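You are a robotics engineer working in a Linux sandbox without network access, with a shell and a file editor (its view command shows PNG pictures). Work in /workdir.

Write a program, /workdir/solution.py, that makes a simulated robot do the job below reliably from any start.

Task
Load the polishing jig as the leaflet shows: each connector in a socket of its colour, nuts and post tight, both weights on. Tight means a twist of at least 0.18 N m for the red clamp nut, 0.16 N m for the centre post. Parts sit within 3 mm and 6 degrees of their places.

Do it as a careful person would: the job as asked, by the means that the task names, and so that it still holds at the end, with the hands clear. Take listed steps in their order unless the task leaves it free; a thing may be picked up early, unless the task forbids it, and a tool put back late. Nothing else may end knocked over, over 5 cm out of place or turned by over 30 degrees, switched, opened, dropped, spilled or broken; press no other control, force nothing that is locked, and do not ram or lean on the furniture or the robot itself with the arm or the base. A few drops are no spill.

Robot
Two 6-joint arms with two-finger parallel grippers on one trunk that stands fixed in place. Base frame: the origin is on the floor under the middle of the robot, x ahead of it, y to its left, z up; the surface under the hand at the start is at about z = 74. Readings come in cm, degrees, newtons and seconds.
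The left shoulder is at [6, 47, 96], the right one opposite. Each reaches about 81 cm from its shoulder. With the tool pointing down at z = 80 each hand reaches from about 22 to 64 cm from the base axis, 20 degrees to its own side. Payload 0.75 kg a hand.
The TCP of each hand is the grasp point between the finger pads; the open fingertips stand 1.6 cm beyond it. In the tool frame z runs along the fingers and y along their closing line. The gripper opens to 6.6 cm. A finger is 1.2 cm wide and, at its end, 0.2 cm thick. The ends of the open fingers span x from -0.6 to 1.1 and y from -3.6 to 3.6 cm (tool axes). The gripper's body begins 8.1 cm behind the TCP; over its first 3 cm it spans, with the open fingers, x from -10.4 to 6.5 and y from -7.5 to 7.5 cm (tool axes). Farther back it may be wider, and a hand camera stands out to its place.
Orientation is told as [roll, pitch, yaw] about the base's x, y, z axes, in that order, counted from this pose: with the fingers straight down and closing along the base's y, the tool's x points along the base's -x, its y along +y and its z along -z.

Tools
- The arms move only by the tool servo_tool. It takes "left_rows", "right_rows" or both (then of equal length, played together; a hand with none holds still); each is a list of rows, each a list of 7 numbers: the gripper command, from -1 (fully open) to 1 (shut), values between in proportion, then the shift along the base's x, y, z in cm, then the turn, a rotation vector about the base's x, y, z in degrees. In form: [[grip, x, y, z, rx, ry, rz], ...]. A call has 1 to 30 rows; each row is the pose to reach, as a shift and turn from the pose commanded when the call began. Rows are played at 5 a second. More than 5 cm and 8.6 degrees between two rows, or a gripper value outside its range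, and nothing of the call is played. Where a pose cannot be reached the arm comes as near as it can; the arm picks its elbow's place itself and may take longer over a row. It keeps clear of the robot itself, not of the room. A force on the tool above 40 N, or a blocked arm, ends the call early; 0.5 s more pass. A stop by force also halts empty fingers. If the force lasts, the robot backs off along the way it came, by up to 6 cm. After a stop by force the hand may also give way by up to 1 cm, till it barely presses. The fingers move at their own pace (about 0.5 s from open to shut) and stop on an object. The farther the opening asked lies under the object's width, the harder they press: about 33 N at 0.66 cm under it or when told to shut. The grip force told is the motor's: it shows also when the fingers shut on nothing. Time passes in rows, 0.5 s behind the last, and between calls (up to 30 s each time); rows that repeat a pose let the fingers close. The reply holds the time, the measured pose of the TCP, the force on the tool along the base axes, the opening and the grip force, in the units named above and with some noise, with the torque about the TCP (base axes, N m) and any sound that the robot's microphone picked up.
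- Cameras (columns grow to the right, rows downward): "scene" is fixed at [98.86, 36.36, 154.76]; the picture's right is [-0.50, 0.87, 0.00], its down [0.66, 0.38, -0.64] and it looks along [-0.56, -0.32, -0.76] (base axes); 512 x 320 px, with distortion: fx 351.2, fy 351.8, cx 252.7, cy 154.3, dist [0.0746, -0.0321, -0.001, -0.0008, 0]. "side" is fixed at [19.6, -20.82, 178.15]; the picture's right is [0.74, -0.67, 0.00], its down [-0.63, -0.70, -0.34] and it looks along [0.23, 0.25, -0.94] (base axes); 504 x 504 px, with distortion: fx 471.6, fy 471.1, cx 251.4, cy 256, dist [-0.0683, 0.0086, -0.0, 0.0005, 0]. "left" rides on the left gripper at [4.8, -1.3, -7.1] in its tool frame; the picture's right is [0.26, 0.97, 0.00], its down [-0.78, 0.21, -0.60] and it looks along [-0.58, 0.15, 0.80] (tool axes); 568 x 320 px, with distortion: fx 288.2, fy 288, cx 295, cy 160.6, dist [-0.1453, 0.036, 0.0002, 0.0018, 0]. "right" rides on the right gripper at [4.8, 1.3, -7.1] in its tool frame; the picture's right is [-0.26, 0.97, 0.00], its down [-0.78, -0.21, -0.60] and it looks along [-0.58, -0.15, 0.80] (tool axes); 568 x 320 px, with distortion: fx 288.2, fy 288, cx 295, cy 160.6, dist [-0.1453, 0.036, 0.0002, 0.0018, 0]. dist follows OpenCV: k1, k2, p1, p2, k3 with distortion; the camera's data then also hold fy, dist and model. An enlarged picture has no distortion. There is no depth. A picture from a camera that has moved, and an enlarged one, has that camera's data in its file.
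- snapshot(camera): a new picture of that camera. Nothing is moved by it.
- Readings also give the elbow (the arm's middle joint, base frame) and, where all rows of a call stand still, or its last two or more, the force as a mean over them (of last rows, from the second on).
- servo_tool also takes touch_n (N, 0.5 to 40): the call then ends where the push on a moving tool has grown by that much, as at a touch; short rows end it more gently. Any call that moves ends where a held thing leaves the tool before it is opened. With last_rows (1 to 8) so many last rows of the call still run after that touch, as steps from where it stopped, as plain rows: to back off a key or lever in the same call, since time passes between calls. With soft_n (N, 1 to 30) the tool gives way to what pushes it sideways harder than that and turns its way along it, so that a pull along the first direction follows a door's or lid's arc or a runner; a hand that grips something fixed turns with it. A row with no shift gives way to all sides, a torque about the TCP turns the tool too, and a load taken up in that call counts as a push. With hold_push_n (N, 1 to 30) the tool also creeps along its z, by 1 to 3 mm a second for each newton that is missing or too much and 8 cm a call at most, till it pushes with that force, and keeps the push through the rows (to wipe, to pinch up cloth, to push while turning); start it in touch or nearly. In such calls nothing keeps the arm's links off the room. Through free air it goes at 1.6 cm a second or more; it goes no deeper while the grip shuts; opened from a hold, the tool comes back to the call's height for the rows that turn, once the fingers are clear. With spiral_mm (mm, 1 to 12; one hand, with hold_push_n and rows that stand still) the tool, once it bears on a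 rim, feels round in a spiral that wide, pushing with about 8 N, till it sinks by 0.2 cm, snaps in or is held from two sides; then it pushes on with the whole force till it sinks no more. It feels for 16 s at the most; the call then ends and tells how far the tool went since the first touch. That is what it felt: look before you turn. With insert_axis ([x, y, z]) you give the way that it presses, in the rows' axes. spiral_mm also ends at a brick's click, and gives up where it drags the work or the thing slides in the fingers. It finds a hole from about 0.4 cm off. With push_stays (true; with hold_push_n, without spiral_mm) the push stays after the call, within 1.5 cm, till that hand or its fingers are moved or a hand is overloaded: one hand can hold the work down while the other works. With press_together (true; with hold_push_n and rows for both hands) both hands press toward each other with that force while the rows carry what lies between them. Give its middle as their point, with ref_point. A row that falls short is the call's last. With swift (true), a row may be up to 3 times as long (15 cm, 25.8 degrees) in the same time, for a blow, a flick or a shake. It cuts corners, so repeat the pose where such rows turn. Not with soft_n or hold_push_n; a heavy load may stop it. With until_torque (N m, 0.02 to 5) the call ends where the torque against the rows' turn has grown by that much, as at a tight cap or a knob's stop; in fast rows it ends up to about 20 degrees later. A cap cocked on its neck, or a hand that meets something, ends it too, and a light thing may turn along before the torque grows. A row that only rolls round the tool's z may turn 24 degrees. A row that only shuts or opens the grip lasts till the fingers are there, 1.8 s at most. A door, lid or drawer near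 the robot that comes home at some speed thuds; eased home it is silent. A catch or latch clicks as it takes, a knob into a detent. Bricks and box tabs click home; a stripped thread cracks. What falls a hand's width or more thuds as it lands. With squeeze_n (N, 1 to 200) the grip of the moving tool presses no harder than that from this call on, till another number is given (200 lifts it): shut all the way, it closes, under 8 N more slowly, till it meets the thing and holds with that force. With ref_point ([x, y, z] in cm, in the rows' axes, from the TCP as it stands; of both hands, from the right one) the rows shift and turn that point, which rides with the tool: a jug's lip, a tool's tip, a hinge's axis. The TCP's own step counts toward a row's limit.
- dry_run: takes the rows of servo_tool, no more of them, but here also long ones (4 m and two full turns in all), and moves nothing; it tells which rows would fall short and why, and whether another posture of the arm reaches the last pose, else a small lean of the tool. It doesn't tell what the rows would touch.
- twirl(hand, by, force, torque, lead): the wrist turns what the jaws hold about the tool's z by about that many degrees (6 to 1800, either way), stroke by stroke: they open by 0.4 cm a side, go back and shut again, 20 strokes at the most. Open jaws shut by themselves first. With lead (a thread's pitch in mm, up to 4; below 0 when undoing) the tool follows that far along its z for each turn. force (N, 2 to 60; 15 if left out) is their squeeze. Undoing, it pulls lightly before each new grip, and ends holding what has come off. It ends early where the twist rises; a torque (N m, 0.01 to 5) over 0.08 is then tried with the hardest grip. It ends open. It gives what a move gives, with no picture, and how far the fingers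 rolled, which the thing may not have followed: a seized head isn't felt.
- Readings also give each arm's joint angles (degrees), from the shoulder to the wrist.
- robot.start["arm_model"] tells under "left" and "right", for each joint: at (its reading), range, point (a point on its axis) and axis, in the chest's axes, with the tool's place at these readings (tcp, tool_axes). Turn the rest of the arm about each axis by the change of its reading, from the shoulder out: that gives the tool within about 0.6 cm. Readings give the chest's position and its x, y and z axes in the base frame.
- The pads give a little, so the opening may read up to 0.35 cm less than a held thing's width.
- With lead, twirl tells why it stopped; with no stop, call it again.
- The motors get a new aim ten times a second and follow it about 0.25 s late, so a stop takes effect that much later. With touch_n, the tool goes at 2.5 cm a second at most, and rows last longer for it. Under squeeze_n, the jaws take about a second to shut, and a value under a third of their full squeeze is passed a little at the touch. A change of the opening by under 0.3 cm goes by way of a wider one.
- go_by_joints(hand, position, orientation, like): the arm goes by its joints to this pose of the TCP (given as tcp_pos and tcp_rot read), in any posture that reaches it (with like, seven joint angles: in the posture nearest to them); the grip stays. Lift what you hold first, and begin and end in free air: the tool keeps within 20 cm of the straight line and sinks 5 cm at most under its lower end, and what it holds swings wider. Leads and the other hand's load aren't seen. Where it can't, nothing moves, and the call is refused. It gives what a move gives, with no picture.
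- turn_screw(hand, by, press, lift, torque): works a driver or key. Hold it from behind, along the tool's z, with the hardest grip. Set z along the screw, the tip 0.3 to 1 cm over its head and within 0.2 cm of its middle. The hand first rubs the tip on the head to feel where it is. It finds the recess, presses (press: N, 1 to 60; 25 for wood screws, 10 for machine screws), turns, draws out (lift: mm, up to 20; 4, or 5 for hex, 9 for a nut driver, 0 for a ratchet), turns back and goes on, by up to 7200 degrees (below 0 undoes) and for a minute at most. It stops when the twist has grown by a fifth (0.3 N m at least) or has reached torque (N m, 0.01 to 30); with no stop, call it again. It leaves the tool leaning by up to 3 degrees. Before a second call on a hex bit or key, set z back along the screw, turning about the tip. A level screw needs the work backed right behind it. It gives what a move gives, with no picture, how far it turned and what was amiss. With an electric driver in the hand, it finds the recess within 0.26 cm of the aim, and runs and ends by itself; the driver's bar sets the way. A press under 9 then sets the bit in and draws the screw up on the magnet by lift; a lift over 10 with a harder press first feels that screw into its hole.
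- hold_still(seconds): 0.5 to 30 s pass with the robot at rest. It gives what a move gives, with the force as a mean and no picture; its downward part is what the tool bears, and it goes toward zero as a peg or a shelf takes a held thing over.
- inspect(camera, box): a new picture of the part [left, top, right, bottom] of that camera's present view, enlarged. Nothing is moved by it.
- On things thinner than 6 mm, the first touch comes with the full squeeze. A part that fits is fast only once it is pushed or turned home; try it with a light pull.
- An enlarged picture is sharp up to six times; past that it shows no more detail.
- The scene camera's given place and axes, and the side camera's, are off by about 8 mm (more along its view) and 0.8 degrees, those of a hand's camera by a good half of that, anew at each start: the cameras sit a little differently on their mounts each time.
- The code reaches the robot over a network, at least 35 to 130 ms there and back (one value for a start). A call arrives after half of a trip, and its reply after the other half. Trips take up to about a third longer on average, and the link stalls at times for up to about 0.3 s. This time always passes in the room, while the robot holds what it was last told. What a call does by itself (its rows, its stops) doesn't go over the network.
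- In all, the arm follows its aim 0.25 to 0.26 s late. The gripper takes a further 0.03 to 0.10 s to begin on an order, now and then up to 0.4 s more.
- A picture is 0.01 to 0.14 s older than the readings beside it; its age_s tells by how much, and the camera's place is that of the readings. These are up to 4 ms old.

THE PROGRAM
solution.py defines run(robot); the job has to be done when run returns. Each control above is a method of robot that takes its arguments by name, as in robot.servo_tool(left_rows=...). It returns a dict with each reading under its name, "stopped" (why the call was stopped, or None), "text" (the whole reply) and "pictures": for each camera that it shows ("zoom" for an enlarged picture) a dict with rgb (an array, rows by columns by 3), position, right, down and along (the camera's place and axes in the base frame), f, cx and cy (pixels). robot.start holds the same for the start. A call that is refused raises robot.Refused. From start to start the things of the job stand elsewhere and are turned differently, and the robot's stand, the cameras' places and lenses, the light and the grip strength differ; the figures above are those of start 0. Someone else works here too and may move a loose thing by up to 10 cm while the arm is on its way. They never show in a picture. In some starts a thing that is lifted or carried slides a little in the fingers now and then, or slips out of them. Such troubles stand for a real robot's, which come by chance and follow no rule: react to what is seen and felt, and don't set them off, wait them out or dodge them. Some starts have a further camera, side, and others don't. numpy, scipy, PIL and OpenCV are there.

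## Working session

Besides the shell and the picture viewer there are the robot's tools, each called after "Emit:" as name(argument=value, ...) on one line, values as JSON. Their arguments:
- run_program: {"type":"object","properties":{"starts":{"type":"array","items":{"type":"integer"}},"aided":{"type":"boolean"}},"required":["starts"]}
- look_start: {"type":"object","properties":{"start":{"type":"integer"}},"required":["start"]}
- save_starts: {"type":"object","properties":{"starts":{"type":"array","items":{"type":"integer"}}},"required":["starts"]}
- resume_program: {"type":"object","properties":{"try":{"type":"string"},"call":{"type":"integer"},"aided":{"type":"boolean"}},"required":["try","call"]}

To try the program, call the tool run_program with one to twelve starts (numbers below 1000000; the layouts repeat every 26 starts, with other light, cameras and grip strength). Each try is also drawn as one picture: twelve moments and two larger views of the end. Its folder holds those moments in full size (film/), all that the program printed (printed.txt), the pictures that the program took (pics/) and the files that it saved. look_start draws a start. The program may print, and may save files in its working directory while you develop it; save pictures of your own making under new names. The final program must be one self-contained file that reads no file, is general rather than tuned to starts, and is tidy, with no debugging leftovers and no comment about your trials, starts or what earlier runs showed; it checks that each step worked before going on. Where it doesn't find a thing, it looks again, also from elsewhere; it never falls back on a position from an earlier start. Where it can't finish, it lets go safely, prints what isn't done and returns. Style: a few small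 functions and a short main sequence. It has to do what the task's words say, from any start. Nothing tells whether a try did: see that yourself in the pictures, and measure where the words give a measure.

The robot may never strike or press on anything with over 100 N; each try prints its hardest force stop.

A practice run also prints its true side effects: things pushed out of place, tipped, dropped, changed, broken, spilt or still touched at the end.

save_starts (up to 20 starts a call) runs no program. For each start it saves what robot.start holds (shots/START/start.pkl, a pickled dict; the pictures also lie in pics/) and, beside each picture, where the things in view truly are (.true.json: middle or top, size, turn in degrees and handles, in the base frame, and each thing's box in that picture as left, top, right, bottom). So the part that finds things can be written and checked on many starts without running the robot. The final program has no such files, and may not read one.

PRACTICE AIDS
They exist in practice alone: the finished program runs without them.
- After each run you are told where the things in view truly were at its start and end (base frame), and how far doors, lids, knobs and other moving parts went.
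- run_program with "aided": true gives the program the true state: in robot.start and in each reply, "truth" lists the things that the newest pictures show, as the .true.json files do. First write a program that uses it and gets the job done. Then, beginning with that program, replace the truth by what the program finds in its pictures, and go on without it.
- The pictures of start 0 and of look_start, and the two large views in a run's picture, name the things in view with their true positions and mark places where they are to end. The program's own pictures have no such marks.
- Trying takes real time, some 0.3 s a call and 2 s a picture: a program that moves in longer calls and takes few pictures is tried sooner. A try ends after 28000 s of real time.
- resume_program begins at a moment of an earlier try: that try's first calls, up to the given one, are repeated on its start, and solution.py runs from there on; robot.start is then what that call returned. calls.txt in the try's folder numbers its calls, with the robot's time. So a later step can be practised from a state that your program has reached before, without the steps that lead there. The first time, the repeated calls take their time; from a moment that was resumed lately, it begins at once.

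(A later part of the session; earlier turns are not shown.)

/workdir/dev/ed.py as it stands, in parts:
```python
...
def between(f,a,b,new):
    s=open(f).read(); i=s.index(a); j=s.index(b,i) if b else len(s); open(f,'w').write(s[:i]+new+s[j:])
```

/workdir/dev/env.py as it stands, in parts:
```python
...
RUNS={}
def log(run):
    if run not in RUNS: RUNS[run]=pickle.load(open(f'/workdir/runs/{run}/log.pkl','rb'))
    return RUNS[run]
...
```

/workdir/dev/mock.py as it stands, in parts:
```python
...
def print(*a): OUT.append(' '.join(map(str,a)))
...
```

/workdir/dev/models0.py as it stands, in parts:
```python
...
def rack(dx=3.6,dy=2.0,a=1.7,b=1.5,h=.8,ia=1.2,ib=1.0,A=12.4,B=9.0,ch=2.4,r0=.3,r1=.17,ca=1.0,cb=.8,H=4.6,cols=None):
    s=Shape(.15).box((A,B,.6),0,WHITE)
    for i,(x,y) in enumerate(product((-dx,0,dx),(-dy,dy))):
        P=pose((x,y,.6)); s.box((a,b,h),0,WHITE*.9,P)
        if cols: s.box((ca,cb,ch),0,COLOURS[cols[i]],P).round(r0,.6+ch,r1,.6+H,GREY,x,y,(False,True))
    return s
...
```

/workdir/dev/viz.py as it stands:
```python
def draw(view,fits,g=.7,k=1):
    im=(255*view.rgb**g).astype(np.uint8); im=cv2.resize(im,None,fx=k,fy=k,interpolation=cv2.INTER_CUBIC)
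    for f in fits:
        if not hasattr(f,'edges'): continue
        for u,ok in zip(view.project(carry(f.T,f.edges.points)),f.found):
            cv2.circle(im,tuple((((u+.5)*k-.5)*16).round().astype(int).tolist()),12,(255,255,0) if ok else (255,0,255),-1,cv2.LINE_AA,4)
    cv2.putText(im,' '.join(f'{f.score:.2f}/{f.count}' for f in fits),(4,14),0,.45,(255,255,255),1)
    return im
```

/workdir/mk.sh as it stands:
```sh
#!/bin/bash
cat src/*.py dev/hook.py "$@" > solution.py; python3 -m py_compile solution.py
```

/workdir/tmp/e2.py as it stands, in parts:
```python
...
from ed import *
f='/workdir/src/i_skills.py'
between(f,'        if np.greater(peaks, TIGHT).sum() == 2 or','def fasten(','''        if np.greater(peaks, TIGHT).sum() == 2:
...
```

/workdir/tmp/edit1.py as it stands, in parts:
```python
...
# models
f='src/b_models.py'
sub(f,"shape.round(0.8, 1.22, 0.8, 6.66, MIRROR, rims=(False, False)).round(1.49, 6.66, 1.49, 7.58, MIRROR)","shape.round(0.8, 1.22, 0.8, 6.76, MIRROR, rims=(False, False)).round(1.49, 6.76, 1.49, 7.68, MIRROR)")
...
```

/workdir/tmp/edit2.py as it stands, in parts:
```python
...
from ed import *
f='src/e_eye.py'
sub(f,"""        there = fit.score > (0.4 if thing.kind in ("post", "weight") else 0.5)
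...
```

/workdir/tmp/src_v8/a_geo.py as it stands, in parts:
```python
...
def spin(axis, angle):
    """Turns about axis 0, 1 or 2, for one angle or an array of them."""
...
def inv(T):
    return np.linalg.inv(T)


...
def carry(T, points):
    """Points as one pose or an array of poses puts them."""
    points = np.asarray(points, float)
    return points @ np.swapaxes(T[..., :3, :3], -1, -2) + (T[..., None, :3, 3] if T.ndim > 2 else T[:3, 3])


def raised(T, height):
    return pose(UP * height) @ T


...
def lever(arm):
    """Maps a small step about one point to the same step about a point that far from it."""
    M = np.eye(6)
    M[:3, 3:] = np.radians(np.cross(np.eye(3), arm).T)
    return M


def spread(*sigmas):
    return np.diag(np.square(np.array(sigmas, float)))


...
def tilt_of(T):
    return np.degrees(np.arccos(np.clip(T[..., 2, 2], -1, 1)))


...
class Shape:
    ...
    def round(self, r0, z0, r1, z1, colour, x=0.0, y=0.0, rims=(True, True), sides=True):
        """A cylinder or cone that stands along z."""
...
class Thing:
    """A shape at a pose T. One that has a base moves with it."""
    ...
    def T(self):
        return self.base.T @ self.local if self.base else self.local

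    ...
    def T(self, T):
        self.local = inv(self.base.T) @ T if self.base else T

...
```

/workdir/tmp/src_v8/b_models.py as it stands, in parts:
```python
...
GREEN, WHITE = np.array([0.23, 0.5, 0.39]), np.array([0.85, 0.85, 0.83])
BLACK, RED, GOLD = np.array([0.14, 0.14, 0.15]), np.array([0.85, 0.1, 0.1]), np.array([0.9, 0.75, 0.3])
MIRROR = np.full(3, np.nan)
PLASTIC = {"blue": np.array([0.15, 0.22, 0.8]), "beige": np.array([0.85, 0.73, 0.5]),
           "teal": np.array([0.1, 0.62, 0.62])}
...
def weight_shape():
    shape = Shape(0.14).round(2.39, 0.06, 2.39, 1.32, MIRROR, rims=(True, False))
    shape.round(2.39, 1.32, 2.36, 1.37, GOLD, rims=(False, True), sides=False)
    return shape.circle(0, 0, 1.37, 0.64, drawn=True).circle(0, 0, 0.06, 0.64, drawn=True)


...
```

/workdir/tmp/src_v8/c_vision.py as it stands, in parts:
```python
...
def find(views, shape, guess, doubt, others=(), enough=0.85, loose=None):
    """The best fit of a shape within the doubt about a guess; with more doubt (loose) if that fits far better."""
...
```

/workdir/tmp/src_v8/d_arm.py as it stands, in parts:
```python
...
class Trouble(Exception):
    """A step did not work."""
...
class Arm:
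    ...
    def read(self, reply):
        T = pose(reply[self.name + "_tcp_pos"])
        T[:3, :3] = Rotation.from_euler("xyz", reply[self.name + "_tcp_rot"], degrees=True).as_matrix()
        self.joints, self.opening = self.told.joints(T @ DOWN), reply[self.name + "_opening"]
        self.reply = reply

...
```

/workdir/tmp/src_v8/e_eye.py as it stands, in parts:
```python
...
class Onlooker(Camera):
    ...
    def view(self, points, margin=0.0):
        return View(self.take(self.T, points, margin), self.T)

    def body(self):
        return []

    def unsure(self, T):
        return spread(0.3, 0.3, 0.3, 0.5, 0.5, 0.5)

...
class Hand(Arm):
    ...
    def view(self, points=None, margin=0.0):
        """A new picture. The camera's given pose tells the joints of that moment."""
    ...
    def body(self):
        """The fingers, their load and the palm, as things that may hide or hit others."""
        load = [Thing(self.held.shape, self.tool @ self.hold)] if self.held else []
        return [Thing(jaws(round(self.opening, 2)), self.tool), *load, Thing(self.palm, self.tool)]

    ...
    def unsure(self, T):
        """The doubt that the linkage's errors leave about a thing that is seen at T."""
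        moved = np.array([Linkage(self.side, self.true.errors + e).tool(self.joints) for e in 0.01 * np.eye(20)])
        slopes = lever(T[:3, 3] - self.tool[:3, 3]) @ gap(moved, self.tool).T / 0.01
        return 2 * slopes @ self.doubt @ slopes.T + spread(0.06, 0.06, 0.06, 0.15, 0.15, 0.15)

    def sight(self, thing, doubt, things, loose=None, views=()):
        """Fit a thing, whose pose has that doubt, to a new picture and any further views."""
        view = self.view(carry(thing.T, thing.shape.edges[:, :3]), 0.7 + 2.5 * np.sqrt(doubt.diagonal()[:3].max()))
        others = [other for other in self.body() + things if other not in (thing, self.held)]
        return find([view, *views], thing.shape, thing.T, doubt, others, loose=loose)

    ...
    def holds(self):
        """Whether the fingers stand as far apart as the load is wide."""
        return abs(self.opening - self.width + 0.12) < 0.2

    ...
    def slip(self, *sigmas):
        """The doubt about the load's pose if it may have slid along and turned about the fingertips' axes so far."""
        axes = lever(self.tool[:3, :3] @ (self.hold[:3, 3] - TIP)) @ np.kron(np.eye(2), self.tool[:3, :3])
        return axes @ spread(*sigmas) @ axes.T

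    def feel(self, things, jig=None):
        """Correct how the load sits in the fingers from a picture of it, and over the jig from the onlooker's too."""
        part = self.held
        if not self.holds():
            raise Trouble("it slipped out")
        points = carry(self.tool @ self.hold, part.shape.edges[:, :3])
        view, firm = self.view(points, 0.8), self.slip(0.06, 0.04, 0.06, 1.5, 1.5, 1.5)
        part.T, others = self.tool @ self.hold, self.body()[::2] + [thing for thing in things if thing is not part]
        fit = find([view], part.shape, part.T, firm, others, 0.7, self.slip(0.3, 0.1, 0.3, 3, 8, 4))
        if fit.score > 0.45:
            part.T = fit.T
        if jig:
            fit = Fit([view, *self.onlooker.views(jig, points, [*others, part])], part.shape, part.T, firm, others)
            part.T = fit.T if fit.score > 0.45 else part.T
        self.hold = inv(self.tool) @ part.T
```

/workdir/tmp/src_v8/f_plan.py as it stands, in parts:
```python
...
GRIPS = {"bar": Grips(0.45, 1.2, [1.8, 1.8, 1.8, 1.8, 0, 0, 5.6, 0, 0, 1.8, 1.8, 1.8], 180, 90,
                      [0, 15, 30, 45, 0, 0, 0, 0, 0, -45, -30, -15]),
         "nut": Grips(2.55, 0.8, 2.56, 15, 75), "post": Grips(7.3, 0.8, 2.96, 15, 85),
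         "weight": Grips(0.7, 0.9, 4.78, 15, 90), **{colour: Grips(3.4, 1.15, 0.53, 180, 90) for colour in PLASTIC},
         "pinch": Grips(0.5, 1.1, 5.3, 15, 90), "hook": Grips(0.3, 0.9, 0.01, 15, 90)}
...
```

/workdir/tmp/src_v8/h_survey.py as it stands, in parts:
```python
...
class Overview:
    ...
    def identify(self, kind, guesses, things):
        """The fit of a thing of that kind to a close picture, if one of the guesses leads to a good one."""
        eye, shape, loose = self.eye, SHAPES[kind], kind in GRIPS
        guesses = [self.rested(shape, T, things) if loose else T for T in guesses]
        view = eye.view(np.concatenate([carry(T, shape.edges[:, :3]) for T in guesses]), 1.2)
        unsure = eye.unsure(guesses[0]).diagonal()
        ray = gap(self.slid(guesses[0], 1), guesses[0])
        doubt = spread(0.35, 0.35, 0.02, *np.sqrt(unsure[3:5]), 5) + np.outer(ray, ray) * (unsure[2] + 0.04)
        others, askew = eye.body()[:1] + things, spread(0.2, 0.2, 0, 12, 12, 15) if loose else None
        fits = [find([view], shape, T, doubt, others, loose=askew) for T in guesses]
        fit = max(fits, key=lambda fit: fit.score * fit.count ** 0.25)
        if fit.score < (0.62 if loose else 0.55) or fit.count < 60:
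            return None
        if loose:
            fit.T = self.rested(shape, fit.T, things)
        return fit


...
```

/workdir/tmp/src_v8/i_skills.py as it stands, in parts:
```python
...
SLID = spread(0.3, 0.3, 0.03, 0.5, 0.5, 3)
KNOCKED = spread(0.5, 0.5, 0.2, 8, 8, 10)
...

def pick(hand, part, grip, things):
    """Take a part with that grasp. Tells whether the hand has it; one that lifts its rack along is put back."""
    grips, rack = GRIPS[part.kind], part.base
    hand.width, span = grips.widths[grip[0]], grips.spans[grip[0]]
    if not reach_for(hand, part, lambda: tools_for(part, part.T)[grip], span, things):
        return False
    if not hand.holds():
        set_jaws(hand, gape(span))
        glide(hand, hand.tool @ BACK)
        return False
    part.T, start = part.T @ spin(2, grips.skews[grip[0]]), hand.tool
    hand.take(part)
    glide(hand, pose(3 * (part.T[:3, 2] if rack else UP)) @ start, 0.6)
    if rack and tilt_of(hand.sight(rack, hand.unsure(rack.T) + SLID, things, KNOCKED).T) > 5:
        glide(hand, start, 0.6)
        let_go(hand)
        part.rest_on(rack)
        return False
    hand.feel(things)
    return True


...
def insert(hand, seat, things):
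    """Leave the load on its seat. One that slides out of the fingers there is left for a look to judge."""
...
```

```bash
cd /workdir && grep -n -A45 "^> recover" runs/033_start114/trace.txt | cut -c1-220 | sed -n 1,130p
```

```text
325:> recover c571 
326-> set_down c573 [33.5 18.  74. ] tilt 0
327-    #252 c577 beige* 0.64/196 [-0.01 -0.01 -0.01 -0.27  0.55 -0.13]
328-    #253 c593 beige* 0.86/261 [ 0.03  0.04 -0.16 -0.77 -0.59 -4.56]
329-> survey c598 []
330-> survey c598 []
331-> survey c598 ['beige']
332-  #254 overview left [ 24.93  19.95 105.94]
333-    #255 c603 rack* 0.86/817 [-0.09  0.05  0.06  0.07 -0.   -0.61]
334-  #256 overview left [ 39.99  10.08 105.9 ]
335-    #257 c607 rack* 0.84/814 [ 0.03 -0.    0.03 -0.25  0.15  0.04]
336-    #258 c609 beige* 0.33/161 [-0.78 -0.25  0.01 -0.06 -0.01  6.75]
337-    #259 c609 beige* 0.58/97 [  0.57  -0.04   0.02   2.39 -23.1  -11.96]
338-    #260 c609 beige* 0.29/231 [-1.   -0.12 -0.01  0.05  0.01 -0.97]
339-    #261 c609 beige* 0.35/173 [-0.85 -0.09  0.01  0.19  0.07 -7.98]
340-    #262 c609 beige* 0.20/199 [-0.43 -0.39 -0.   -0.02 -0.    0.43]
341-    #263 c609 beige* 0.21/189 [-1.18 -0.07 -0.04  0.    0.01 -4.83]
342-    #264 c609 beige* 0.21/200 [-0.45 -0.33 -0.05 -0.02 -0.    0.99]
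343-    #265 c609 beige* 0.20/219 [-0.52  0.49  0.03  0.   -0.   -0.74]
344-    #266 c610 beige* 0.35/171 [ -0.41  -0.35  -0.05 -10.85  -5.44  21.93]
345-    #267 c610 beige* 0.32/177 [-0.55  0.24 -0.02 -0.12 -0.1  -7.36]
346-    #268 c610 beige* 0.64/98 [ -0.44   0.41   0.19  -1.78 -15.46  37.59]
347-    #269 c610 beige* 0.31/181 [-0.68  0.17 -0.01  0.06 -0.04 -7.87]
348-    #270 c610 beige* 0.25/228 [-0.44  0.32  0.06  0.02 -0.01 -3.18]
349-    #271 c610 beige* 0.20/215 [-0.32  0.31  0.    0.02 -0.02 -0.25]
350-    #272 c610 beige* 0.44/225 [  0.04   0.06  -0.05  16.15   6.12 -49.24]
351-    #273 c610 beige* 0.24/213 [-0.54  0.42  0.04 -0.02  0.   -6.49]
352-THINGS blue[54.7, 4.0, 76.2]/0 teal[46.7, 26.9, 74.7]/0 blue[54.7, 0.2, 76.2]/0 beige[48.1, 30.2, 74.7]/0 teal[44.4, 31.8, 74.7]/0 weight[36.5, -0.1, 74.0]/1 bar[60.6, -16.5, 74.0]/0 bar[62.7, 23.5, 74.0]/0 bar[56.6,
353-  < clearing_leg c612 None
354-  < next_leg c612 cpu 85
355-> pick c612 left beige az345 sl20 [48.11 30.21 74.68] tilt 0
356-    #274 c615 rack* 0.89/321 [ 0.06 -0.03 -0.05 -0.17 -0.08  0.04]
357-    #275 c616 beige* 0.82/207 [-0.02  0.06 -0.01  0.66 -0.15  0.93]
358-    #276 c618 beige* 0.86/176 [-0.01 -0.01 -0.    0.27  0.12 -1.45]
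359-    #277 c627 rack* 0.92/239 [-0.1   0.04  0.02  0.07 -0.12  0.36]
360-    #278 c628 beige* 0.90/165 [-0.12 -0.23  0.55  2.62 -0.31 -5.17]
361-> insert c628 a beige connector az53
362-    #279 c630 jig* 0.94/672 [-0.02 -0.01  0.04 -0.02  0.02 -0.  ]
363-    #280 c632 jig* 0.97/483 [ 0.    0.02 -0.03  0.03  0.   -0.05]
364-    #281 c633 beige* 0.77/173 [-0.13 -0.08  0.25  1.83 -2.09 -1.29]
365-    #282 c634 jig* 0.93/779 [ 0.02 -0.   -0.01 -0.02 -0.05  0.08]
366-    #283 c634 beige** 0.56/274 [-0.03 -0.02  0.04  0.05  0.05  0.  ]
367-  < peck c647 [ 0.31 -0.17  0.8   0.36 -0.68  0.12]
368-    #284 c648 beige* 0.72/176 [-0.04  0.    0.01 -0.03  0.53 -0.63]
369-    #285 c649 jig* 0.90/725 [ 0.   -0.01 -0.01  0.01 -0.   -0.  ]
370-    #286 c649 beige** 0.47/276 [-0.   -0.    0.    0.02  0.01 -0.02]
--
504:> recover c939 
505-> set_down c941 [35. 18. 74.] tilt 0
506-    #386 c945 beige* 0.65/183 [-0.04 -0.01 -0.06 -0.97  1.08 -0.09]
507-    #387 c961 beige* 0.98/257 [-0.13 -0.2  -0.44 -1.78  1.35 -4.35]
508-> survey c966 []
509-> survey c966 []
510-> survey c966 ['beige']
511-  #388 overview left [ 25.14  20.07 105.97]
512-    #389 c971 rack* 0.88/832 [-0.21  0.07  0.06  0.31 -0.02  0.35]
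513-    #390 c973 beige* 0.78/219 [  0.04   0.03  -0.17   0.05  -0.02 -13.57]
514-    #391 c973 beige* 0.98/226 [ 0.02  0.04 -0.09 -0.25 -0.58 42.26]
515-    #392 c973 beige* 0.97/226 [ 0.06  0.03 -0.2   0.03 -0.18 -2.66]
516-    #393 c973 beige* 0.71/217 [ 0.05  0.03 -0.24  0.31  0.29 28.25]
517-    #394 c973 beige* 0.32/265 [-0.03 -0.15  0.03  0.01  0.01 -0.28]
518-    #395 c973 beige* 0.29/267 [ 0.18  0.1  -0.03  0.    0.    4.45]
519-    #396 c973 beige* 0.29/269 [-0.53  0.15 -0.01  0.    0.    3.87]
520-    #397 c973 beige* 0.47/225 [ 0.7  -0.45 -0.03 19.53 50.79 12.37]
521-THINGS blue[54.7, 4.0, 76.2]/0 teal[46.6, 26.9, 74.7]/0 blue[54.7, 0.2, 76.2]/0 teal[44.2, 31.8, 74.7]/0 weight[36.5, -0.1, 74.0]/1 bar[60.6, -16.5, 74.0]/0 bar[62.7, 23.5, 74.0]/0 bar[56.6, 16.2, 74.0]/0 nut[50.0, -
522-  < clearing_leg c975 None
523-  < next_leg c975 cpu 115
524-> pick c975 left beige az345 sl20 [34.97 17.5  74.01] tilt 1
525-    #398 c980 beige* 0.96/253 [-0.04 -0.02 -0.   -0.48  1.01  0.67]
526-    #399 c982 beige* 1.00/213 [ 0.01 -0.02  0.01 -0.1   0.12 -0.99]
527-    #400 c988 beige* 0.99/130 [ 0.01  0.    0.04 -0.18  0.57 -1.71]
528-> insert c988 a beige connector az-142
529-    #401 c992 jig* 0.92/715 [-0.   -0.05  0.02 -0.03  0.01 -0.03]
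530-    #402 c994 jig* 0.97/494 [ 0.02  0.06 -0.05  0.05 -0.   -0.03]
531-    #403 c995 beige* 0.84/161 [ -0.11  -0.07   0.13   0.77  -0.46 -11.49]
532-    #404 c996 jig* 0.95/822 [ 0.01 -0.08 -0.02  0.06 -0.01  0.1 ]
533-    #405 c996 beige** 0.81/353 [ 0.08  0.05 -0.19 -0.73  1.43  0.19]
534-  < peck c1002 [-0.03 -0.   -0.1   0.56  0.32  0.43]
535-    #406 c1003 beige* 0.87/112 [-0.04 -0.04  0.04 -0.34  0.29  0.16]
536-    #407 c1004 jig* 0.93/752 [-0.02  0.05  0.03 -0.06 -0.01 -0.  ]
537-    #408 c1004 beige** 0.84/244 [ 0.06  0.06 -0.1  -0.1   0.14 -0.77]
538-  < miss_of c1004 [0.04 0.93]
539-  < sink c1008 [ 0.1  -0.1   0.04  0.12  0.75  0.21]
540-    #409 c1011 jig* 0.93/522 [-0.01 -0.01  0.05  0.04 -0.01  0.03]
541-    #410 c1012 jig* 0.94/911 [ 0.    0.03 -0.03 -0.02  0.02 -0.04]
542-    #411 c1013 beige** 0.90/340 [ 0.    0.01  0.02 -0.08 -0.07  0.18]
543-  < gauge c1013 0.02
544-  < stands c1013 True
545-CHECKPOINT s3 1013
546-== a beige connector c1013 tNone
547-  < clearing_leg c1013 None
548-  < next_leg c1013 cpu 119
549-> pick c1013 left beige az150 sl15 [46.92  4.82 77.35] tilt 15
--
553:> recover c1018 
554-> survey c1024 []
555-> survey c1024 []
556-> survey c1024 ['beige']
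557-  #414 overview left [ 25.02  19.96 105.95]
558-    #415 c1029 rack* 0.73/828 [-0.04 -0.01  0.04  0.01 -0.18 -0.01]
559-  #416 overview left [ 40.    10.   105.93]
560-    #417 c1033 rack* 0.93/820 [ 0.11 -0.03  0.   -0.25  0.28  0.09]
561-    #418 c1035 beige* 0.43/122 [ -0.27   0.16   0.07  -4.54 -16.93  36.77]
562-    #419 c1035 beige* 0.33/174 [-0.52  0.24 -0.05 -0.1  -0.13 -7.87]
563-    #420 c1035 beige* 0.51/79 [ -0.44   0.35  -0.1    2.14 -12.35  36.76]
564-    #421 c1035 beige* 0.43/198 [-0.65  0.25 -0.01  3.03 -2.05 -8.44]
565-    #422 c1035 beige* 0.30/213 [-0.37  0.29 -0.04  0.02 -0.01 -3.89]
566-    #423 c1035 beige* 0.21/213 [-0.32  0.32 -0.01  0.02 -0.01 -0.35]
567-    #424 c1035 beige* 0.35/225 [ -0.03   0.03  -0.01   8.59  14.64 -53.01]
568-    #425 c1035 beige* 0.23/212 [-0.17  0.32 -0.02 -0.02  0.01 -7.47]
569-  #426 overview left [ 30.05  44.89 106.08]
570-    #427 c1039 rack* 0.78/868 [-0.01  0.2   0.02  0.43 -0.26  0.03]
571-  #428 overview left [ 45.03  25.03 106.02]
572-  #429 overview left [ 25.08  55.03 106.04]
573-    #430 c1047 rack* 0.75/860 [-0.03  0.14 -0.02  0.16 -0.15  0.12]
574-  #431 overview left [ 40.12  30.01 105.9 ]
575-  #432 overview left [ 25.07   4.81 105.93]
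576-    #433 c1054 rack* 0.74/862 [-0.08 -0.36  0.02 -0.39  0.13 -0.17]
577-  #434 overview right [ 25.07 -20.15 105.91]
578-    #435 c1061 rack* 0.00/0 [0. 0. 0. 0. 0. 0.]
579-  #436 overview right [ 40.04 -10.04 105.93]
580-  #437 overview right [ 29.95 -44.96 106.02]
581-    #438 c1067 rack* 0.84/831 [ 0.08 -0.23 -0.01  0.33 -0.01 -0.02]
582-  #439 overview right [ 44.94 -24.99 105.94]
583-  #440 overview right [ 25.04 -55.06 106.04]
584-  #441 overview right [ 39.92 -30.08 105.92]
585-  #442 overview right [ 24.93  -5.11 106.05]
586-  #443 overview scene 
587-  #444 overview scene 
588-  #445 overview scene 
```

```bash
cd /workdir && cat > tmp/i1.py <<'E'
exec(open('/workdir/dev/env.py').read())
from collections import defaultdict
R=defaultdict(list)
for d in sorted(glob.glob('/workdir/runs/0[23][0-9]_*')):
    run=d.split('/')[-1]
    if int(run[:3])<26 or not os.path.exists(d+'/log.pkl'): continue
    try: P=log(run)['pics']
    except Exception as e: continue
    G=defaultdict(list)
    for i,q in enumerate(P):
        if 'fit' in q and q['shape'] in GRIPS and abs(q['doubt'][5,5]-25)<1e-6: G[q['log'],q['shape']].append((q['score']*q['count']**.25,q['score'],q['count'],i))
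    for (c,k),v in G.items():
        b=max(v)
        if b[1]>=.62 and b[2]>=60: R['conn' if k in PLASTIC else k].append((*b,run))
    RUNS.clear()
for k,v in R.items(): print(k,len(v),[(round(a,2),round(b,2),c,i,r) for a,b,c,i,r in sorted(v)[:5]])
E
python3 tmp/i1.py
```

```text
weight 134 [(np.float64(2.37), np.float64(0.75), 100, 55, '027_start3'), (np.float64(2.42), np.float64(0.64), 205, 83, '031_start24'), (np.float64(2.44), np.float64(0.66), 192, 26, '029_start10'), (np.float64(2.46), np.float64(0.74), 123, 57, '028_start25'), (np.float64(2.47), np.float64(0.65), 205, 59, '030_start15')]
nut 191 [(np.float64(2.25), np.float64(0.67), 129, 89, '030_start43'), (np.float64(2.35), np.float64(0.7), 129, 93, '031_start43'), (np.float64(2.76), np.float64(0.71), 226, 403, '031_start43'), (np.float64(2.84), np.float64(0.77), 189, 320, '028_start3'), (np.float64(3.03), np.float64(1.0), 84, 37, '031_start21')]
bar 194 [(np.float64(2.78), np.float64(0.66), 311, 56, '030_start29'), (np.float64(2.83), np.float64(0.67), 312, 36, '033_start118'), (np.float64(2.95), np.float64(0.7), 312, 74, '029_start16'), (np.float64(3.07), np.float64(0.73), 312, 55, '028_start3'), (np.float64(3.08), np.float64(0.73), 312, 52, '027_start3')]
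post 69 [(np.float64(2.7), np.float64(0.66), 276, 62, '027_start8'), (np.float64(2.78), np.float64(0.63), 386, 82, '033_start114'), (np.float64(2.79), np.float64(0.62), 405, 66, '031_start60'), (np.float64(2.83), np.float64(0.64), 383, 65, '029_start10'), (np.float64(2.93), np.float64(0.65), 418, 66, '028_start23')]
conn 9 [(np.float64(2.02), np.float64(0.64), 98, 268, '033_start114'), (np.float64(3.33), np.float64(0.9), 185, 50, '029_start12'), (np.float64(3.39), np.float64(0.86), 236, 242, '028_start25'), (np.float64(3.67), np.float64(0.93), 240, 483, '033_start114'), (np.float64(3.73), np.float64(0.97), 220, 203, '033_start103')]
```

```bash
cd /workdir && cat > tmp/e1.py <<'E'
import sys; sys.path.insert(0,'dev'); from ed import *
between('src/e_eye.py','    def feel(self, things, jig=None):',None,'''    def fit_load(self, views, others):
        """The load's pose in some views; if it does not fit well, it may have spun about its own axis."""
        firm, loose = self.slip(0.06, 0.04, 0.06, 1.5, 1.5, 1.5), self.slip(0.3, 0.1, 0.3, 5, 8, 6)
        best = None
        for angle in (0, -18, 18, -36, 36):
            fit = find(views, self.held.shape, self.tool @ self.hold @ spin(2, angle), firm, others, 0.7, loose)
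            best = fit if best is None or fit.score > best.score + 0.1 else best
            if best.score > 0.7:
                break
        return best

    def feel(self, things, jig=None):
        """Correct how the load sits in the fingers from a picture of it, and over the jig from the onlooker's too."""
        part = self.held
        if not self.holds():
            raise Trouble("it slipped out")
        points = carry(self.tool @ self.hold, part.shape.edges[:, :3])
        views = [self.view(points, 0.8)]
        part.T, others = self.tool @ self.hold, self.body()[::2] + [thing for thing in things if thing is not part]
        views += self.onlooker.views(jig, points, [*others, part]) if jig else []
        for count in range(len(views), 0, -1):
            fit = self.fit_load(views[:count], others)
            if fit.score > 0.45:
                part.T, self.hold = fit.T, inv(self.tool) @ fit.T
                return
''')
sub('src/i_skills.py','''def pick(hand, part, grip, things):''','''def lifts_along(hand, rack, things):
    """Whether the rack is seen hanging on the connector that the hand has just raised from it."""
    swing = lever(rack.T[:3, 3] - hand.held.T[:3, 3])
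    doubt = swing @ spread(0.2, 0.2, 0.3, 10, 10, 4) @ swing.T
    return hand.sight(Thing(rack.shape, raised(rack.T, 2.7)), doubt, [t for t in things if t is not rack]).score > 0.6


def pick(hand, part, grip, things):''')
sub('src/i_skills.py','''    if rack and tilt_of(hand.sight(rack, hand.unsure(rack.T) + SLID, things, KNOCKED).T) > 5:''','''    if rack and lifts_along(hand, rack, things):''')
sub('src/b_models.py','shape.round(2.39, 1.32, 2.36, 1.37, GOLD,','shape.round(2.39, 1.32, 2.36, 1.37, MIRROR,')
sub('src/b_models.py','BLACK, RED, GOLD = np.array([0.14, 0.14, 0.15]), np.array([0.85, 0.1, 0.1]), np.array([0.9, 0.75, 0.3])','BLACK, RED = np.array([0.14, 0.14, 0.15]), np.array([0.85, 0.1, 0.1])')
sub('src/h_survey.py','if fit.score < (0.62 if loose else 0.55) or fit.count < 60:','if fit.score < (0.7 if kind in PLASTIC else 0.62 if loose else 0.55) or fit.count < 60:')
E
python3 tmp/e1.py; grep -n GOLD src/*.py; cat src/a_geo.py | sed -n 1,208p
```

```text
"""Loads the polishing jig: connectors, clamp bars, nuts, centre post, ring weights.

Lengths are in cm, angles in degrees; poses are 4 x 4 matrices in the base frame.
"""
from collections import namedtuple
from contextlib import suppress
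from functools import cache
from itertools import product

import cv2
import numpy as np
from scipy.spatial import ConvexHull, cKDTree
from scipy.spatial.transform import Rotation

TABLE = 74.0
UP = np.array([0.0, 0.0, 1.0])


# ---------------------------------------------------------------- poses

def pose(place=(0, 0, 0), turn=(0, 0, 0)):
    """The pose at a place, turned by a rotation vector."""
    T = np.eye(4)
    T[:3, :3] = cv2.Rodrigues(np.radians(np.asarray(turn, float)))[0]
    T[:3, 3] = place
    return T


def spin(axis, angle):
    """Turns about axis 0, 1 or 2, for one angle or an array of them."""
    a = np.radians(angle)
    i, j = (axis + 1) % 3, (axis + 2) % 3
    T = np.broadcast_to(np.eye(4), np.shape(a) + (4, 4)).copy()
    T[..., i, i] = T[..., j, j] = np.cos(a)
    T[..., j, i], T[..., i, j] = np.sin(a), -np.sin(a)
    return T


def inv(T):
    return np.linalg.inv(T)


def norm(v):
    return np.linalg.norm(v, axis=-1)


def unit(v):
    return v / (norm(v)[..., None] + 1e-12)


def carry(T, points):
    """Points as one pose or an array of poses puts them."""
    points = np.asarray(points, float)
    return points @ np.swapaxes(T[..., :3, :3], -1, -2) + (T[..., None, :3, 3] if T.ndim > 2 else T[:3, 3])


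def raised(T, height):
    return pose(UP * height) @ T


def nudge(T, step):
    """T shifted by step[:3] and turned about its own origin by step[3:], both along the base's axes."""
    out = pose(turn=step[3:]) @ T
    out[:3, 3] = T[:3, 3] + step[:3]
    return out


def gap(A, B):
    """The step that nudges B into A."""
    turn = Rotation.from_matrix(A[..., :3, :3] @ np.swapaxes(B[..., :3, :3], -1, -2)).as_rotvec(degrees=True)
    return np.concatenate([A[..., :3, 3] - B[..., :3, 3], turn], axis=-1)


def lever(arm):
    """Maps a small step about one point to the same step about a point that far from it."""
    M = np.eye(6)
    M[:3, 3:] = np.radians(np.cross(np.eye(3), arm).T)
    return M


def spread(*sigmas):
    return np.diag(np.square(np.array(sigmas, float)))


def heading_of(v):
    return np.degrees(np.arctan2(v[1], v[0]))


def tilt_of(T):
    return np.degrees(np.arccos(np.clip(T[..., 2, 2], -1, 1)))


# ---------------------------------------------------------------- shapes

class Shape:
    """Convex solids with colours, and points along the edges that a camera can find."""

    def __init__(self, pitch=0.12):
        self.pitch = pitch
        self.planes, self.firsts, self.colours = np.zeros((0, 4)), [], np.zeros((0, 3))
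        self.edges, self.rounds, self.skin = np.zeros((0, 7)), [], np.zeros((0, 3))

    def along(self, a, b, pitch):
        count = int(np.ceil(norm(b - a) / pitch))
        return a + np.outer((np.arange(count) + 0.5) / count, b - a)

    def outline(self, corners, drawn=False):
        """Edges through the corners; drawn ones lie flat on a face, as the rims of holes do."""
        corners = np.asarray(corners, float)
        for a, b in zip(corners, corners[1:]):
            points = self.along(a, b, self.pitch)
            self.edges = np.r_[self.edges, np.c_[points, np.tile(np.r_[unit(b - a), drawn], (len(points), 1))]]
        return self

    def circle(self, x, y, z, radius, drawn=False):
        a = np.linspace(0, 2 * np.pi, max(int(2 * np.pi * radius / self.pitch), 16), endpoint=False)
        c, s, o = np.cos(a), np.sin(a), np.zeros(len(a))
        self.edges = np.r_[self.edges, np.c_[x + radius * c, y + radius * s, z + o, -s, c, o, o + drawn]]
        return self

    def solid(self, corners, colour, edged=True):
        corners = np.asarray(corners, float)
        hull = ConvexHull(corners)
        planes = hull.equations[np.unique(hull.equations.round(4) + 0.0, axis=0, return_index=True)[1]]
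        self.firsts.append(len(self.planes))
        self.planes = np.r_[self.planes, planes]
        self.colours = np.r_[self.colours, np.tile(colour, (len(planes), 1))]
        for i, k in product(range(len(hull.simplices)), range(3)):
            j = hull.neighbors[i, k]
            bend = hull.equations[i, :3] @ hull.equations[j, :3]
            if i < j and bend < 0.99:
                a, b = corners[np.delete(hull.simplices[i], k)]
                self.skin = np.r_[self.skin, [a, b], self.along(a, b, max(0.4, 2 * self.pitch))]
                if edged:
                    self.outline([a, b])
        self.skin = np.unique(self.skin.round(2), axis=0)
        self.low, self.high = self.skin.min(axis=0), self.skin.max(axis=0)
        return self

    def box(self, size, z0, colour, at=np.eye(4), edged=True):
        x, y, z = size
        return self.solid(carry(at, list(product((-x / 2, x / 2), (-y / 2, y / 2), (z0, z0 + z)))), colour, edged)

    def round(self, r0, z0, r1, z1, colour, x=0.0, y=0.0, rims=(True, True), sides=True):
        """A cylinder or cone that stands along z."""
        a = np.linspace(0, 2 * np.pi, 12 if max(r0, r1) < 0.7 else 20, endpoint=False)
        ends = ((r0, z0), (r1, z1))
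        self.solid([(x + r * np.cos(t), y + r * np.sin(t), z) for r, z in ends for t in a], colour, False)
        for (r, z), rim in zip(ends, rims):
            if rim:
                self.circle(x, y, z, r)
        if sides:
            self.rounds.append((x, y, r0, z0, r1, z1))
        return self

    def contour(self, eye):
        """Edge points (place, direction, drawn) as seen from eye, with the flanks of round parts."""
        found = [self.edges]
        for x, y, r0, z0, r1, z1 in self.rounds:
            far = np.hypot(eye[0] - x, eye[1] - y)
            radius = r0 + (r1 - r0) * (eye[2] - z0) / (z1 - z0)
            if far > abs(radius) * 1.1:
                for side in (-1, 1):
                    t = np.arctan2(eye[1] - y, eye[0] - x) + side * np.arccos(radius / far)
                    a, b = (np.array([x + r * np.cos(t), y + r * np.sin(t), z]) for r, z in ((r0, z0), (r1, z1)))
                    points = self.along(a, b, self.pitch)
                    found.append(np.c_[points, np.tile(np.r_[unit(b - a), 0], (len(points), 1))])
        return np.concatenate(found)

    def cast(self, eye, rays):
        """For each ray from eye: how far along it the shape is met (inf for never), and on which plane."""
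        slope = (rays @ self.planes[:, :3].T).astype(np.float32)
        slope[slope == 0] = 1e-9
        t = -(self.planes @ np.r_[eye, 1]).astype(np.float32) / slope
        entering = np.where(slope < 0, t, -np.inf)
        enter = np.maximum.reduceat(entering, self.firsts, axis=1)
        leave = np.minimum.reduceat(np.where(slope > 0, t, np.inf), self.firsts, axis=1)
        depth = np.where((enter < leave) & (enter > 0), enter, np.inf).min(axis=1)
        return depth, (entering == depth[:, None]).argmax(axis=1)

    def clearance(self, points):
        """How far each point lies outside the shape, at least (negative inside)."""
        outside = np.maximum(self.low - points, points - self.high)
        outside = np.maximum(np.maximum(outside[..., 0], outside[..., 1]), outside[..., 2])
        near = outside < 2
        beyond = points[near] @ self.planes[:, :3].T + self.planes[:, 3]
        outside[near] = np.maximum(np.maximum.reduceat(beyond, self.firsts, axis=1).min(axis=1), outside[near])
        return outside


class Thing:
    """A shape at a pose T. One that has a base moves with it."""

    def __init__(self, shape, T, kind=None, base=None):
        self.shape, self.kind, self.base, self.cleared = shape, kind, base, False
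        self.T = T

    @property
    def T(self):
        return self.base.T @ self.local if self.base else self.local

    @T.setter
    def T(self, T):
        self.local = inv(self.base.T) @ T if self.base else T

    def rest_on(self, base):
        T, self.base = self.T, base
        self.T = T
```

```bash
cd /workdir && awk 'length>120{print FILENAME": "FNR}' src/*.py; ./mk.sh dev/x2.py dev/x3.py; df -h /workdir | tail -1
```

```text
/dev/vda        252G   16G   67G  19% /
```

Emit:
run_program(starts=[114,118,119,120,103,20], aided=true)

```text
start 114: the program ran to its end; ended at 2193 s after 1344 calls; force stops 0; side effects: none; picture: runs/034_start114/film.png
truly, at the start (base frame, cm): blue stub connector middle [43.2, 28.4, 76.9], turned -113.0 degrees; blue stub connector middle [45.4, 23.5, 76.9], turned -113.0 degrees; clamp bar middle [56.8, 16.1, 74.4], turned 34.0 degrees; beige stub connector middle [41.8, 25.1, 76.9], turned -113.0 degrees; beige stub connector middle [48.2, 30.2, 76.9], turned -113.0 degrees; clamp bar middle [62.9, 23.4, 74.4], turned 131.0 degrees; teal stub connector middle [44.5, 31.7, 76.9], turned -113.0 degrees; teal stub connector middle [46.8, 26.8, 76.9], turned -113.0 degrees; clamp bar middle [60.7, -16.7, 74.4], turned 47.0 degrees; ring weight middle [61.8, -4.8, 74.7], turned 50.0 degrees; ring weight middle [56.2, -29.2, 74.7], turned -96.0 degrees; red clamp nut middle [29.4, -10.1, 75.4], turned -6.0 degrees; red clamp nut middle [43.1, -29.0, 76.0], turned 35.0 degrees; red clamp nut middle [50.0, -25.6, 75.4], turned 36.0 degrees; centre post middle [30.8, -27.8, 79.8], turned -110.0 degrees; nut board middle [41.6, -21.8, 74.6], turned -92.0 degrees
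truly, at the end (base frame, cm): blue stub connector middle [54.8, 0.1, 78.5], turned -91.0 degrees; blue stub connector middle [54.8, 3.8, 78.5], turned -91.0 degrees; clamp bar middle [49.0, -1.2, 79.1], turned -32.0 degrees; beige stub connector middle [50.8, 6.2, 78.5], turned -151.0 degrees; beige stub connector middle [47.5, 4.4, 78.5], turned -151.0 degrees; clamp bar middle [54.8, 2.0, 79.1], turned 89.0 degrees; teal stub connector middle [50.7, -2.2, 78.5], turned 149.0 degrees; teal stub connector middle [47.4, -0.2, 78.5], turned 149.0 degrees; clamp bar middle [49.2, 5.4, 79.1], turned 28.0 degrees; ring weight middle [51.1, 2.0, 84.7], turned 93.0 degrees; ring weight middle [51.0, 2.1, 86.1], turned -109.0 degrees; red clamp nut middle [54.8, 1.9, 80.9], turned 32.0 degrees; red clamp nut middle [49.2, 5.3, 80.9], turned -29.0 degrees; red clamp nut middle [49.0, -1.3, 80.9], turned -48.0 degrees; centre post middle [51.0, 2.0, 82.0], turned -168.0 degrees; nut board middle [41.6, -21.8, 74.6], turned -92.0 degrees
c1341 The jig is loaded.
c1344 cpu 156 pics 390

start 118: the program ran to its end; ended at 2128 s after 1313 calls; force stops 0; side effects: none; picture: runs/034_start118/film.png
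truly, at the start (base frame, cm): blue stub connector middle [42.7, 24.5, 76.9], turned -96.0 degrees; blue stub connector middle [46.3, 20.5, 76.9], turned -96.0 degrees; clamp bar middle [59.8, 32.8, 74.4], turned 0.0 degrees; beige stub connector middle [42.3, 20.9, 76.9], turned -96.0 degrees; beige stub connector middle [47.0, 27.7, 76.9], turned -96.0 degrees; clamp bar middle [63.1, 6.5, 74.4], turned -102.0 degrees; teal stub connector middle [43.1, 28.1, 76.9], turned -96.0 degrees; teal stub connector middle [46.7, 24.1, 76.9], turned -96.0 degrees; clamp bar middle [62.9, -10.7, 74.4], turned -28.0 degrees; ring weight middle [32.2, -27.1, 74.7], turned -84.0 degrees; ring weight middle [31.5, 3.5, 74.7], turned 103.0 degrees; red clamp nut middle [45.2, -9.4, 75.4], turned 10.0 degrees; red clamp nut middle [56.7, -9.8, 75.4], turned -65.0 degrees; red clamp nut middle [38.2, -21.2, 75.4], turned -17.0 degrees; centre post middle [61.9, -16.6, 79.8], turned -16.0 degrees; connector rack middle [44.7, 24.3, 74.7], turned -96.0 degrees
truly, at the end (base frame, cm): blue stub connector middle [54.9, 3.8, 78.5], turned -93.0 degrees; blue stub connector middle [54.7, 0.1, 78.5], turned -91.0 degrees; clamp bar middle [54.8, 2.0, 79.1], turned -94.0 degrees; beige stub connector middle [50.8, 6.3, 78.5], turned 29.0 degrees; beige stub connector middle [47.5, 4.5, 78.5], turned 29.0 degrees; clamp bar middle [49.0, -1.2, 79.1], turned -31.0 degrees; teal stub connector middle [47.4, -0.2, 78.5], turned -31.0 degrees; teal stub connector middle [50.7, -2.2, 78.5], turned -31.0 degrees; clamp bar middle [49.2, 5.4, 79.1], turned 29.0 degrees; ring weight middle [51.0, 2.0, 86.1], turned -127.0 degrees; ring weight middle [51.0, 2.0, 84.7], turned 174.0 degrees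; red clamp nut middle [49.2, 5.3, 80.9], turned 52.0 degrees; red clamp nut middle [49.0, -1.3, 80.9], turned -125.0 degrees; red clamp nut middle [54.8, 1.9, 80.9], turned -75.0 degrees; centre post middle [51.0, 2.0, 82.0], turned 51.0 degrees; connector rack middle [44.6, 24.2, 74.7], turned -95.0 degrees
c1309 The jig is loaded.
c1313 cpu 170 pics 386

start 119: the program ran to its end; ended at 2418 s after 1506 calls; force stops 0; side effects: none; picture: runs/034_start119/film.png
truly, at the start (base frame, cm): blue stub connector middle [52.2, 19.8, 76.9], turned -122.0 degrees; blue stub connector middle [53.7, 14.7, 76.9], turned -122.0 degrees; clamp bar middle [44.2, 2.4, 74.4], turned -92.0 degrees; beige stub connector middle [50.3, 16.8, 76.9], turned -122.0 degrees; beige stub connector middle [57.5, 20.8, 76.9], turned -122.0 degrees; clamp bar middle [43.1, -8.1, 74.4], turned -128.0 degrees; teal stub connector middle [54.1, 22.9, 76.9], turned -122.0 degrees; teal stub connector middle [55.6, 17.7, 76.9], turned -122.0 degrees; clamp bar middle [66.8, -8.4, 74.4], turned -71.0 degrees; ring weight middle [66.6, -19.5, 74.7], turned -112.0 degrees; ring weight middle [50.5, -47.7, 74.7], turned -102.0 degrees; red clamp nut middle [62.4, 5.3, 75.4], turned 62.0 degrees; red clamp nut middle [36.0, -17.2, 75.4], turned 97.0 degrees; red clamp nut middle [75.1, -50.0, 75.4], turned 176.0 degrees; centre post middle [60.0, -35.6, 79.8], turned 144.0 degrees; connector rack middle [53.9, 18.8, 74.7], turned -122.0 degrees
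truly, at the end (base frame, cm): blue stub connector middle [59.8, -9.9, 78.5], turned -91.0 degrees; blue stub connector middle [59.9, -6.2, 78.5], turned 89.0 degrees; clamp bar middle [54.2, -4.7, 79.1], turned -151.0 degrees; beige stub connector middle [55.8, -3.8, 78.5], turned -151.0 degrees; beige stub connector middle [52.5, -5.6, 78.5], turned -151.0 degrees; clamp bar middle [59.9, -8.0, 79.1], turned -91.0 degrees; teal stub connector middle [52.4, -10.2, 78.5], turned 149.0 degrees; teal stub connector middle [55.7, -12.2, 78.5], turned 149.0 degrees; clamp bar middle [54.1, -11.2, 79.1], turned -30.0 degrees; ring weight middle [56.1, -8.0, 86.1], turned -83.0 degrees; ring weight middle [56.0, -7.9, 84.7], turned -127.0 degrees; red clamp nut middle [54.0, -11.3, 80.9], turned -86.0 degrees; red clamp nut middle [59.8, -8.1, 80.9], turned 5.0 degrees; red clamp nut middle [54.2, -4.7, 80.9], turned -145.0 degrees; centre post middle [56.0, -8.0, 82.0], turned -143.0 degrees; connector rack middle [54.1, 18.6, 74.7], turned -121.0 degrees
c1502 The jig is loaded.
c1506 cpu 174 pics 422

start 120: the program ran to its end; ended at 2242 s after 1423 calls; force stops 0; side effects: none; picture: runs/034_start120/film.png
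truly, at the start (base frame, cm): blue stub connector middle [47.5, 12.1, 76.9], turned -90.0 degrees; blue stub connector middle [51.5, 8.5, 76.9], turned -90.0 degrees; clamp bar middle [48.5, 24.3, 74.4], turned 134.0 degrees; beige stub connector middle [47.5, 8.5, 76.9], turned -90.0 degrees; beige stub connector middle [51.5, 15.7, 76.9], turned -90.0 degrees; clamp bar middle [60.4, 1.6, 74.4], turned -58.0 degrees; teal stub connector middle [47.5, 15.7, 76.9], turned -90.0 degrees; teal stub connector middle [51.5, 12.1, 76.9], turned -90.0 degrees; clamp bar middle [62.0, -21.3, 74.4], turned -99.0 degrees; ring weight middle [62.4, -30.0, 74.7], turned 62.0 degrees; ring weight middle [31.7, -23.1, 74.7], turned -122.0 degrees; red clamp nut middle [52.6, -37.7, 75.4], turned -126.0 degrees; red clamp nut middle [61.0, -5.7, 75.4], turned 30.0 degrees; red clamp nut middle [43.4, -22.3, 76.0], turned -89.0 degrees; centre post middle [63.4, -13.0, 79.8], turned 84.0 degrees; connector rack middle [49.5, 12.1, 74.7], turned -90.0 degrees
truly, at the end (base frame, cm): blue stub connector middle [54.8, -6.2, 78.5], turned -91.0 degrees; blue stub connector middle [54.8, -9.9, 78.5], turned -91.0 degrees; clamp bar middle [49.2, -4.6, 79.1], turned 29.0 degrees; beige stub connector middle [50.8, -3.7, 78.5], turned -151.0 degrees; beige stub connector middle [47.5, -5.6, 78.5], turned -151.0 degrees; clamp bar middle [49.0, -11.2, 79.1], turned 148.0 degrees; teal stub connector middle [47.4, -10.3, 78.5], turned -31.0 degrees; teal stub connector middle [50.6, -12.2, 78.5], turned 149.0 degrees; clamp bar middle [54.9, -8.1, 79.1], turned -90.0 degrees; ring weight middle [51.1, -8.0, 86.1], turned 111.0 degrees; ring weight middle [51.1, -8.0, 84.7],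 turned 123.0 degrees; red clamp nut middle [54.8, -8.1, 80.9], turned 179.0 degrees; red clamp nut middle [49.0, -11.3, 80.9], turned -170.0 degrees; red clamp nut middle [49.2, -4.7, 80.9], turned 159.0 degrees; centre post middle [51.0, -8.0, 82.0], turned 142.0 degrees; laser module middle [45.5, 79.5, 74.8], turned -90.0 degrees
c1419 The jig is loaded.
c1423 cpu 208 pics 422

start 103: the program ran to its end; ended at 2287 s after 1394 calls; force stops 0; side effects: none; picture: runs/034_start103/film.png
truly, at the start (base frame, cm): blue stub connector middle [38.5, 21.6, 76.9], turned -89.0 degrees; blue stub connector middle [42.6, 18.1, 76.9], turned -89.0 degrees; clamp bar middle [62.5, 30.9, 74.4], turned 121.0 degrees; beige stub connector middle [38.6, 18.0, 76.9], turned -89.0 degrees; beige stub connector middle [42.4, 25.3, 76.9], turned -89.0 degrees; clamp bar middle [36.8, -1.1, 74.4], turned -61.0 degrees; teal stub connector middle [38.4, 25.2, 76.9], turned -89.0 degrees; teal stub connector middle [42.5, 21.7, 76.9], turned -89.0 degrees; clamp bar middle [31.1, 28.0, 74.4], turned 138.0 degrees; ring weight middle [62.4, -5.6, 74.7], turned 77.0 degrees; ring weight middle [69.3, -30.9, 74.7], turned 23.0 degrees; red clamp nut middle [62.9, 2.5, 75.4], turned 76.0 degrees; red clamp nut middle [41.2, -20.8, 76.0], turned 13.0 degrees; red clamp nut middle [59.9, -14.5, 75.4], turned 27.0 degrees; centre post middle [60.8, -24.9, 79.8], turned 60.0 degrees; connector rack middle [40.5, 21.6, 74.7], turned -89.0 degrees
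truly, at the end (base frame, cm): blue stub connector middle [54.8, 3.8, 78.5], turned -91.0 degrees; blue stub connector middle [54.8, 0.1, 78.5], turned -91.0 degrees; clamp bar middle [54.8, 2.0, 79.1], turned 90.0 degrees; beige stub connector middle [47.5, 4.4, 78.5], turned 29.0 degrees; beige stub connector middle [50.8, 6.3, 78.5], turned 29.0 degrees; clamp bar middle [49.2, 5.4, 79.1], turned 30.0 degrees; teal stub connector middle [50.7, -2.2, 78.5], turned -31.0 degrees; teal stub connector middle [47.4, -0.2, 78.5], turned -31.0 degrees; clamp bar middle [49.1, -1.2, 79.1], turned -31.0 degrees; ring weight middle [51.1, 2.1, 86.1], turned 77.0 degrees; ring weight middle [51.0, 2.1, 84.7], turned 48.0 degrees; red clamp nut middle [49.0, -1.3, 80.9], turned 72.0 degrees; red clamp nut middle [54.8, 1.9, 80.9], turned 84.0 degrees; red clamp nut middle [49.2, 5.3, 80.9], turned 63.0 degrees; centre post middle [51.0, 2.0, 82.0], turned 149.0 degrees; nut board middle [43.2, -26.4, 74.6], turned -94.0 degrees
c538 Trouble with the nut at the blue connectors: the part is not where it was.
c1391 The jig is loaded.
c1394 cpu 163 pics 396

start 20: the program ran to its end; ended at 2197 s after 1381 calls; force stops 0; side effects: none; picture: runs/034_start20/film.png
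truly, at the start (base frame, cm): blue stub connector middle [56.5, 21.0, 76.9], turned -62.0 degrees; blue stub connector middle [61.8, 19.7, 76.9], turned -62.0 degrees; clamp bar middle [38.8, 14.8, 74.4], turned 54.0 degrees; beige stub connector middle [58.2, 17.9, 76.9], turned -62.0 degrees; beige stub connector middle [58.4, 26.1, 76.9], turned -62.0 degrees; clamp bar middle [53.4, 43.9, 74.4], turned -128.0 degrees; teal stub connector middle [54.8, 24.2, 76.9], turned -62.0 degrees; teal stub connector middle [60.1, 22.9, 76.9], turned -62.0 degrees; clamp bar middle [36.4, 4.8, 74.4], turned -122.0 degrees; ring weight middle [54.3, -40.2, 74.7], turned 107.0 degrees; ring weight middle [62.7, -19.9, 74.7], turned 4.0 degrees; red clamp nut middle [27.7, -25.4, 75.4], turned -117.0 degrees; red clamp nut middle [50.9, -31.2, 75.4], turned 163.0 degrees; red clamp nut middle [53.7, -23.9, 75.4], turned -130.0 degrees; centre post middle [60.5, -9.3, 79.8], turned -52.0 degrees; jig plate middle [51.0, 2.0, 77.5], turned -90.0 degrees
truly, at the end (base frame, cm): blue stub connector middle [54.8, 3.8, 78.5], turned -91.0 degrees; blue stub connector middle [54.8, 0.1, 78.5], turned -91.0 degrees; clamp bar middle [49.2, 5.2, 79.1], turned -150.0 degrees; beige stub connector middle [47.5, 4.4, 78.5], turned 29.0 degrees; beige stub connector middle [50.8, 6.2, 78.5], turned 29.0 degrees; clamp bar middle [54.7, 2.0, 79.1], turned 90.0 degrees; teal stub connector middle [47.4, -0.2, 78.5], turned -31.0 degrees; teal stub connector middle [50.7, -2.2, 78.5], turned -31.0 degrees; clamp bar middle [49.0, -1.2, 79.1], turned -30.0 degrees; ring weight middle [51.1, 2.0, 84.7], turned 77.0 degrees; ring weight middle [51.0, 2.0, 86.1], turned -3.0 degrees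; red clamp nut middle [49.0, -1.3, 80.9], turned 101.0 degrees; red clamp nut middle [54.8, 1.9, 80.9], turned -124.0 degrees; red clamp nut middle [49.2, 5.3, 80.9], turned 178.0 degrees; centre post middle [51.0, 2.0, 82.0], turned -32.0 degrees; connector rack middle [58.4, 21.8, 74.7], turned -61.0 degrees
c1377 The jig is loaded.
c1381 cpu 147 pics 372
```

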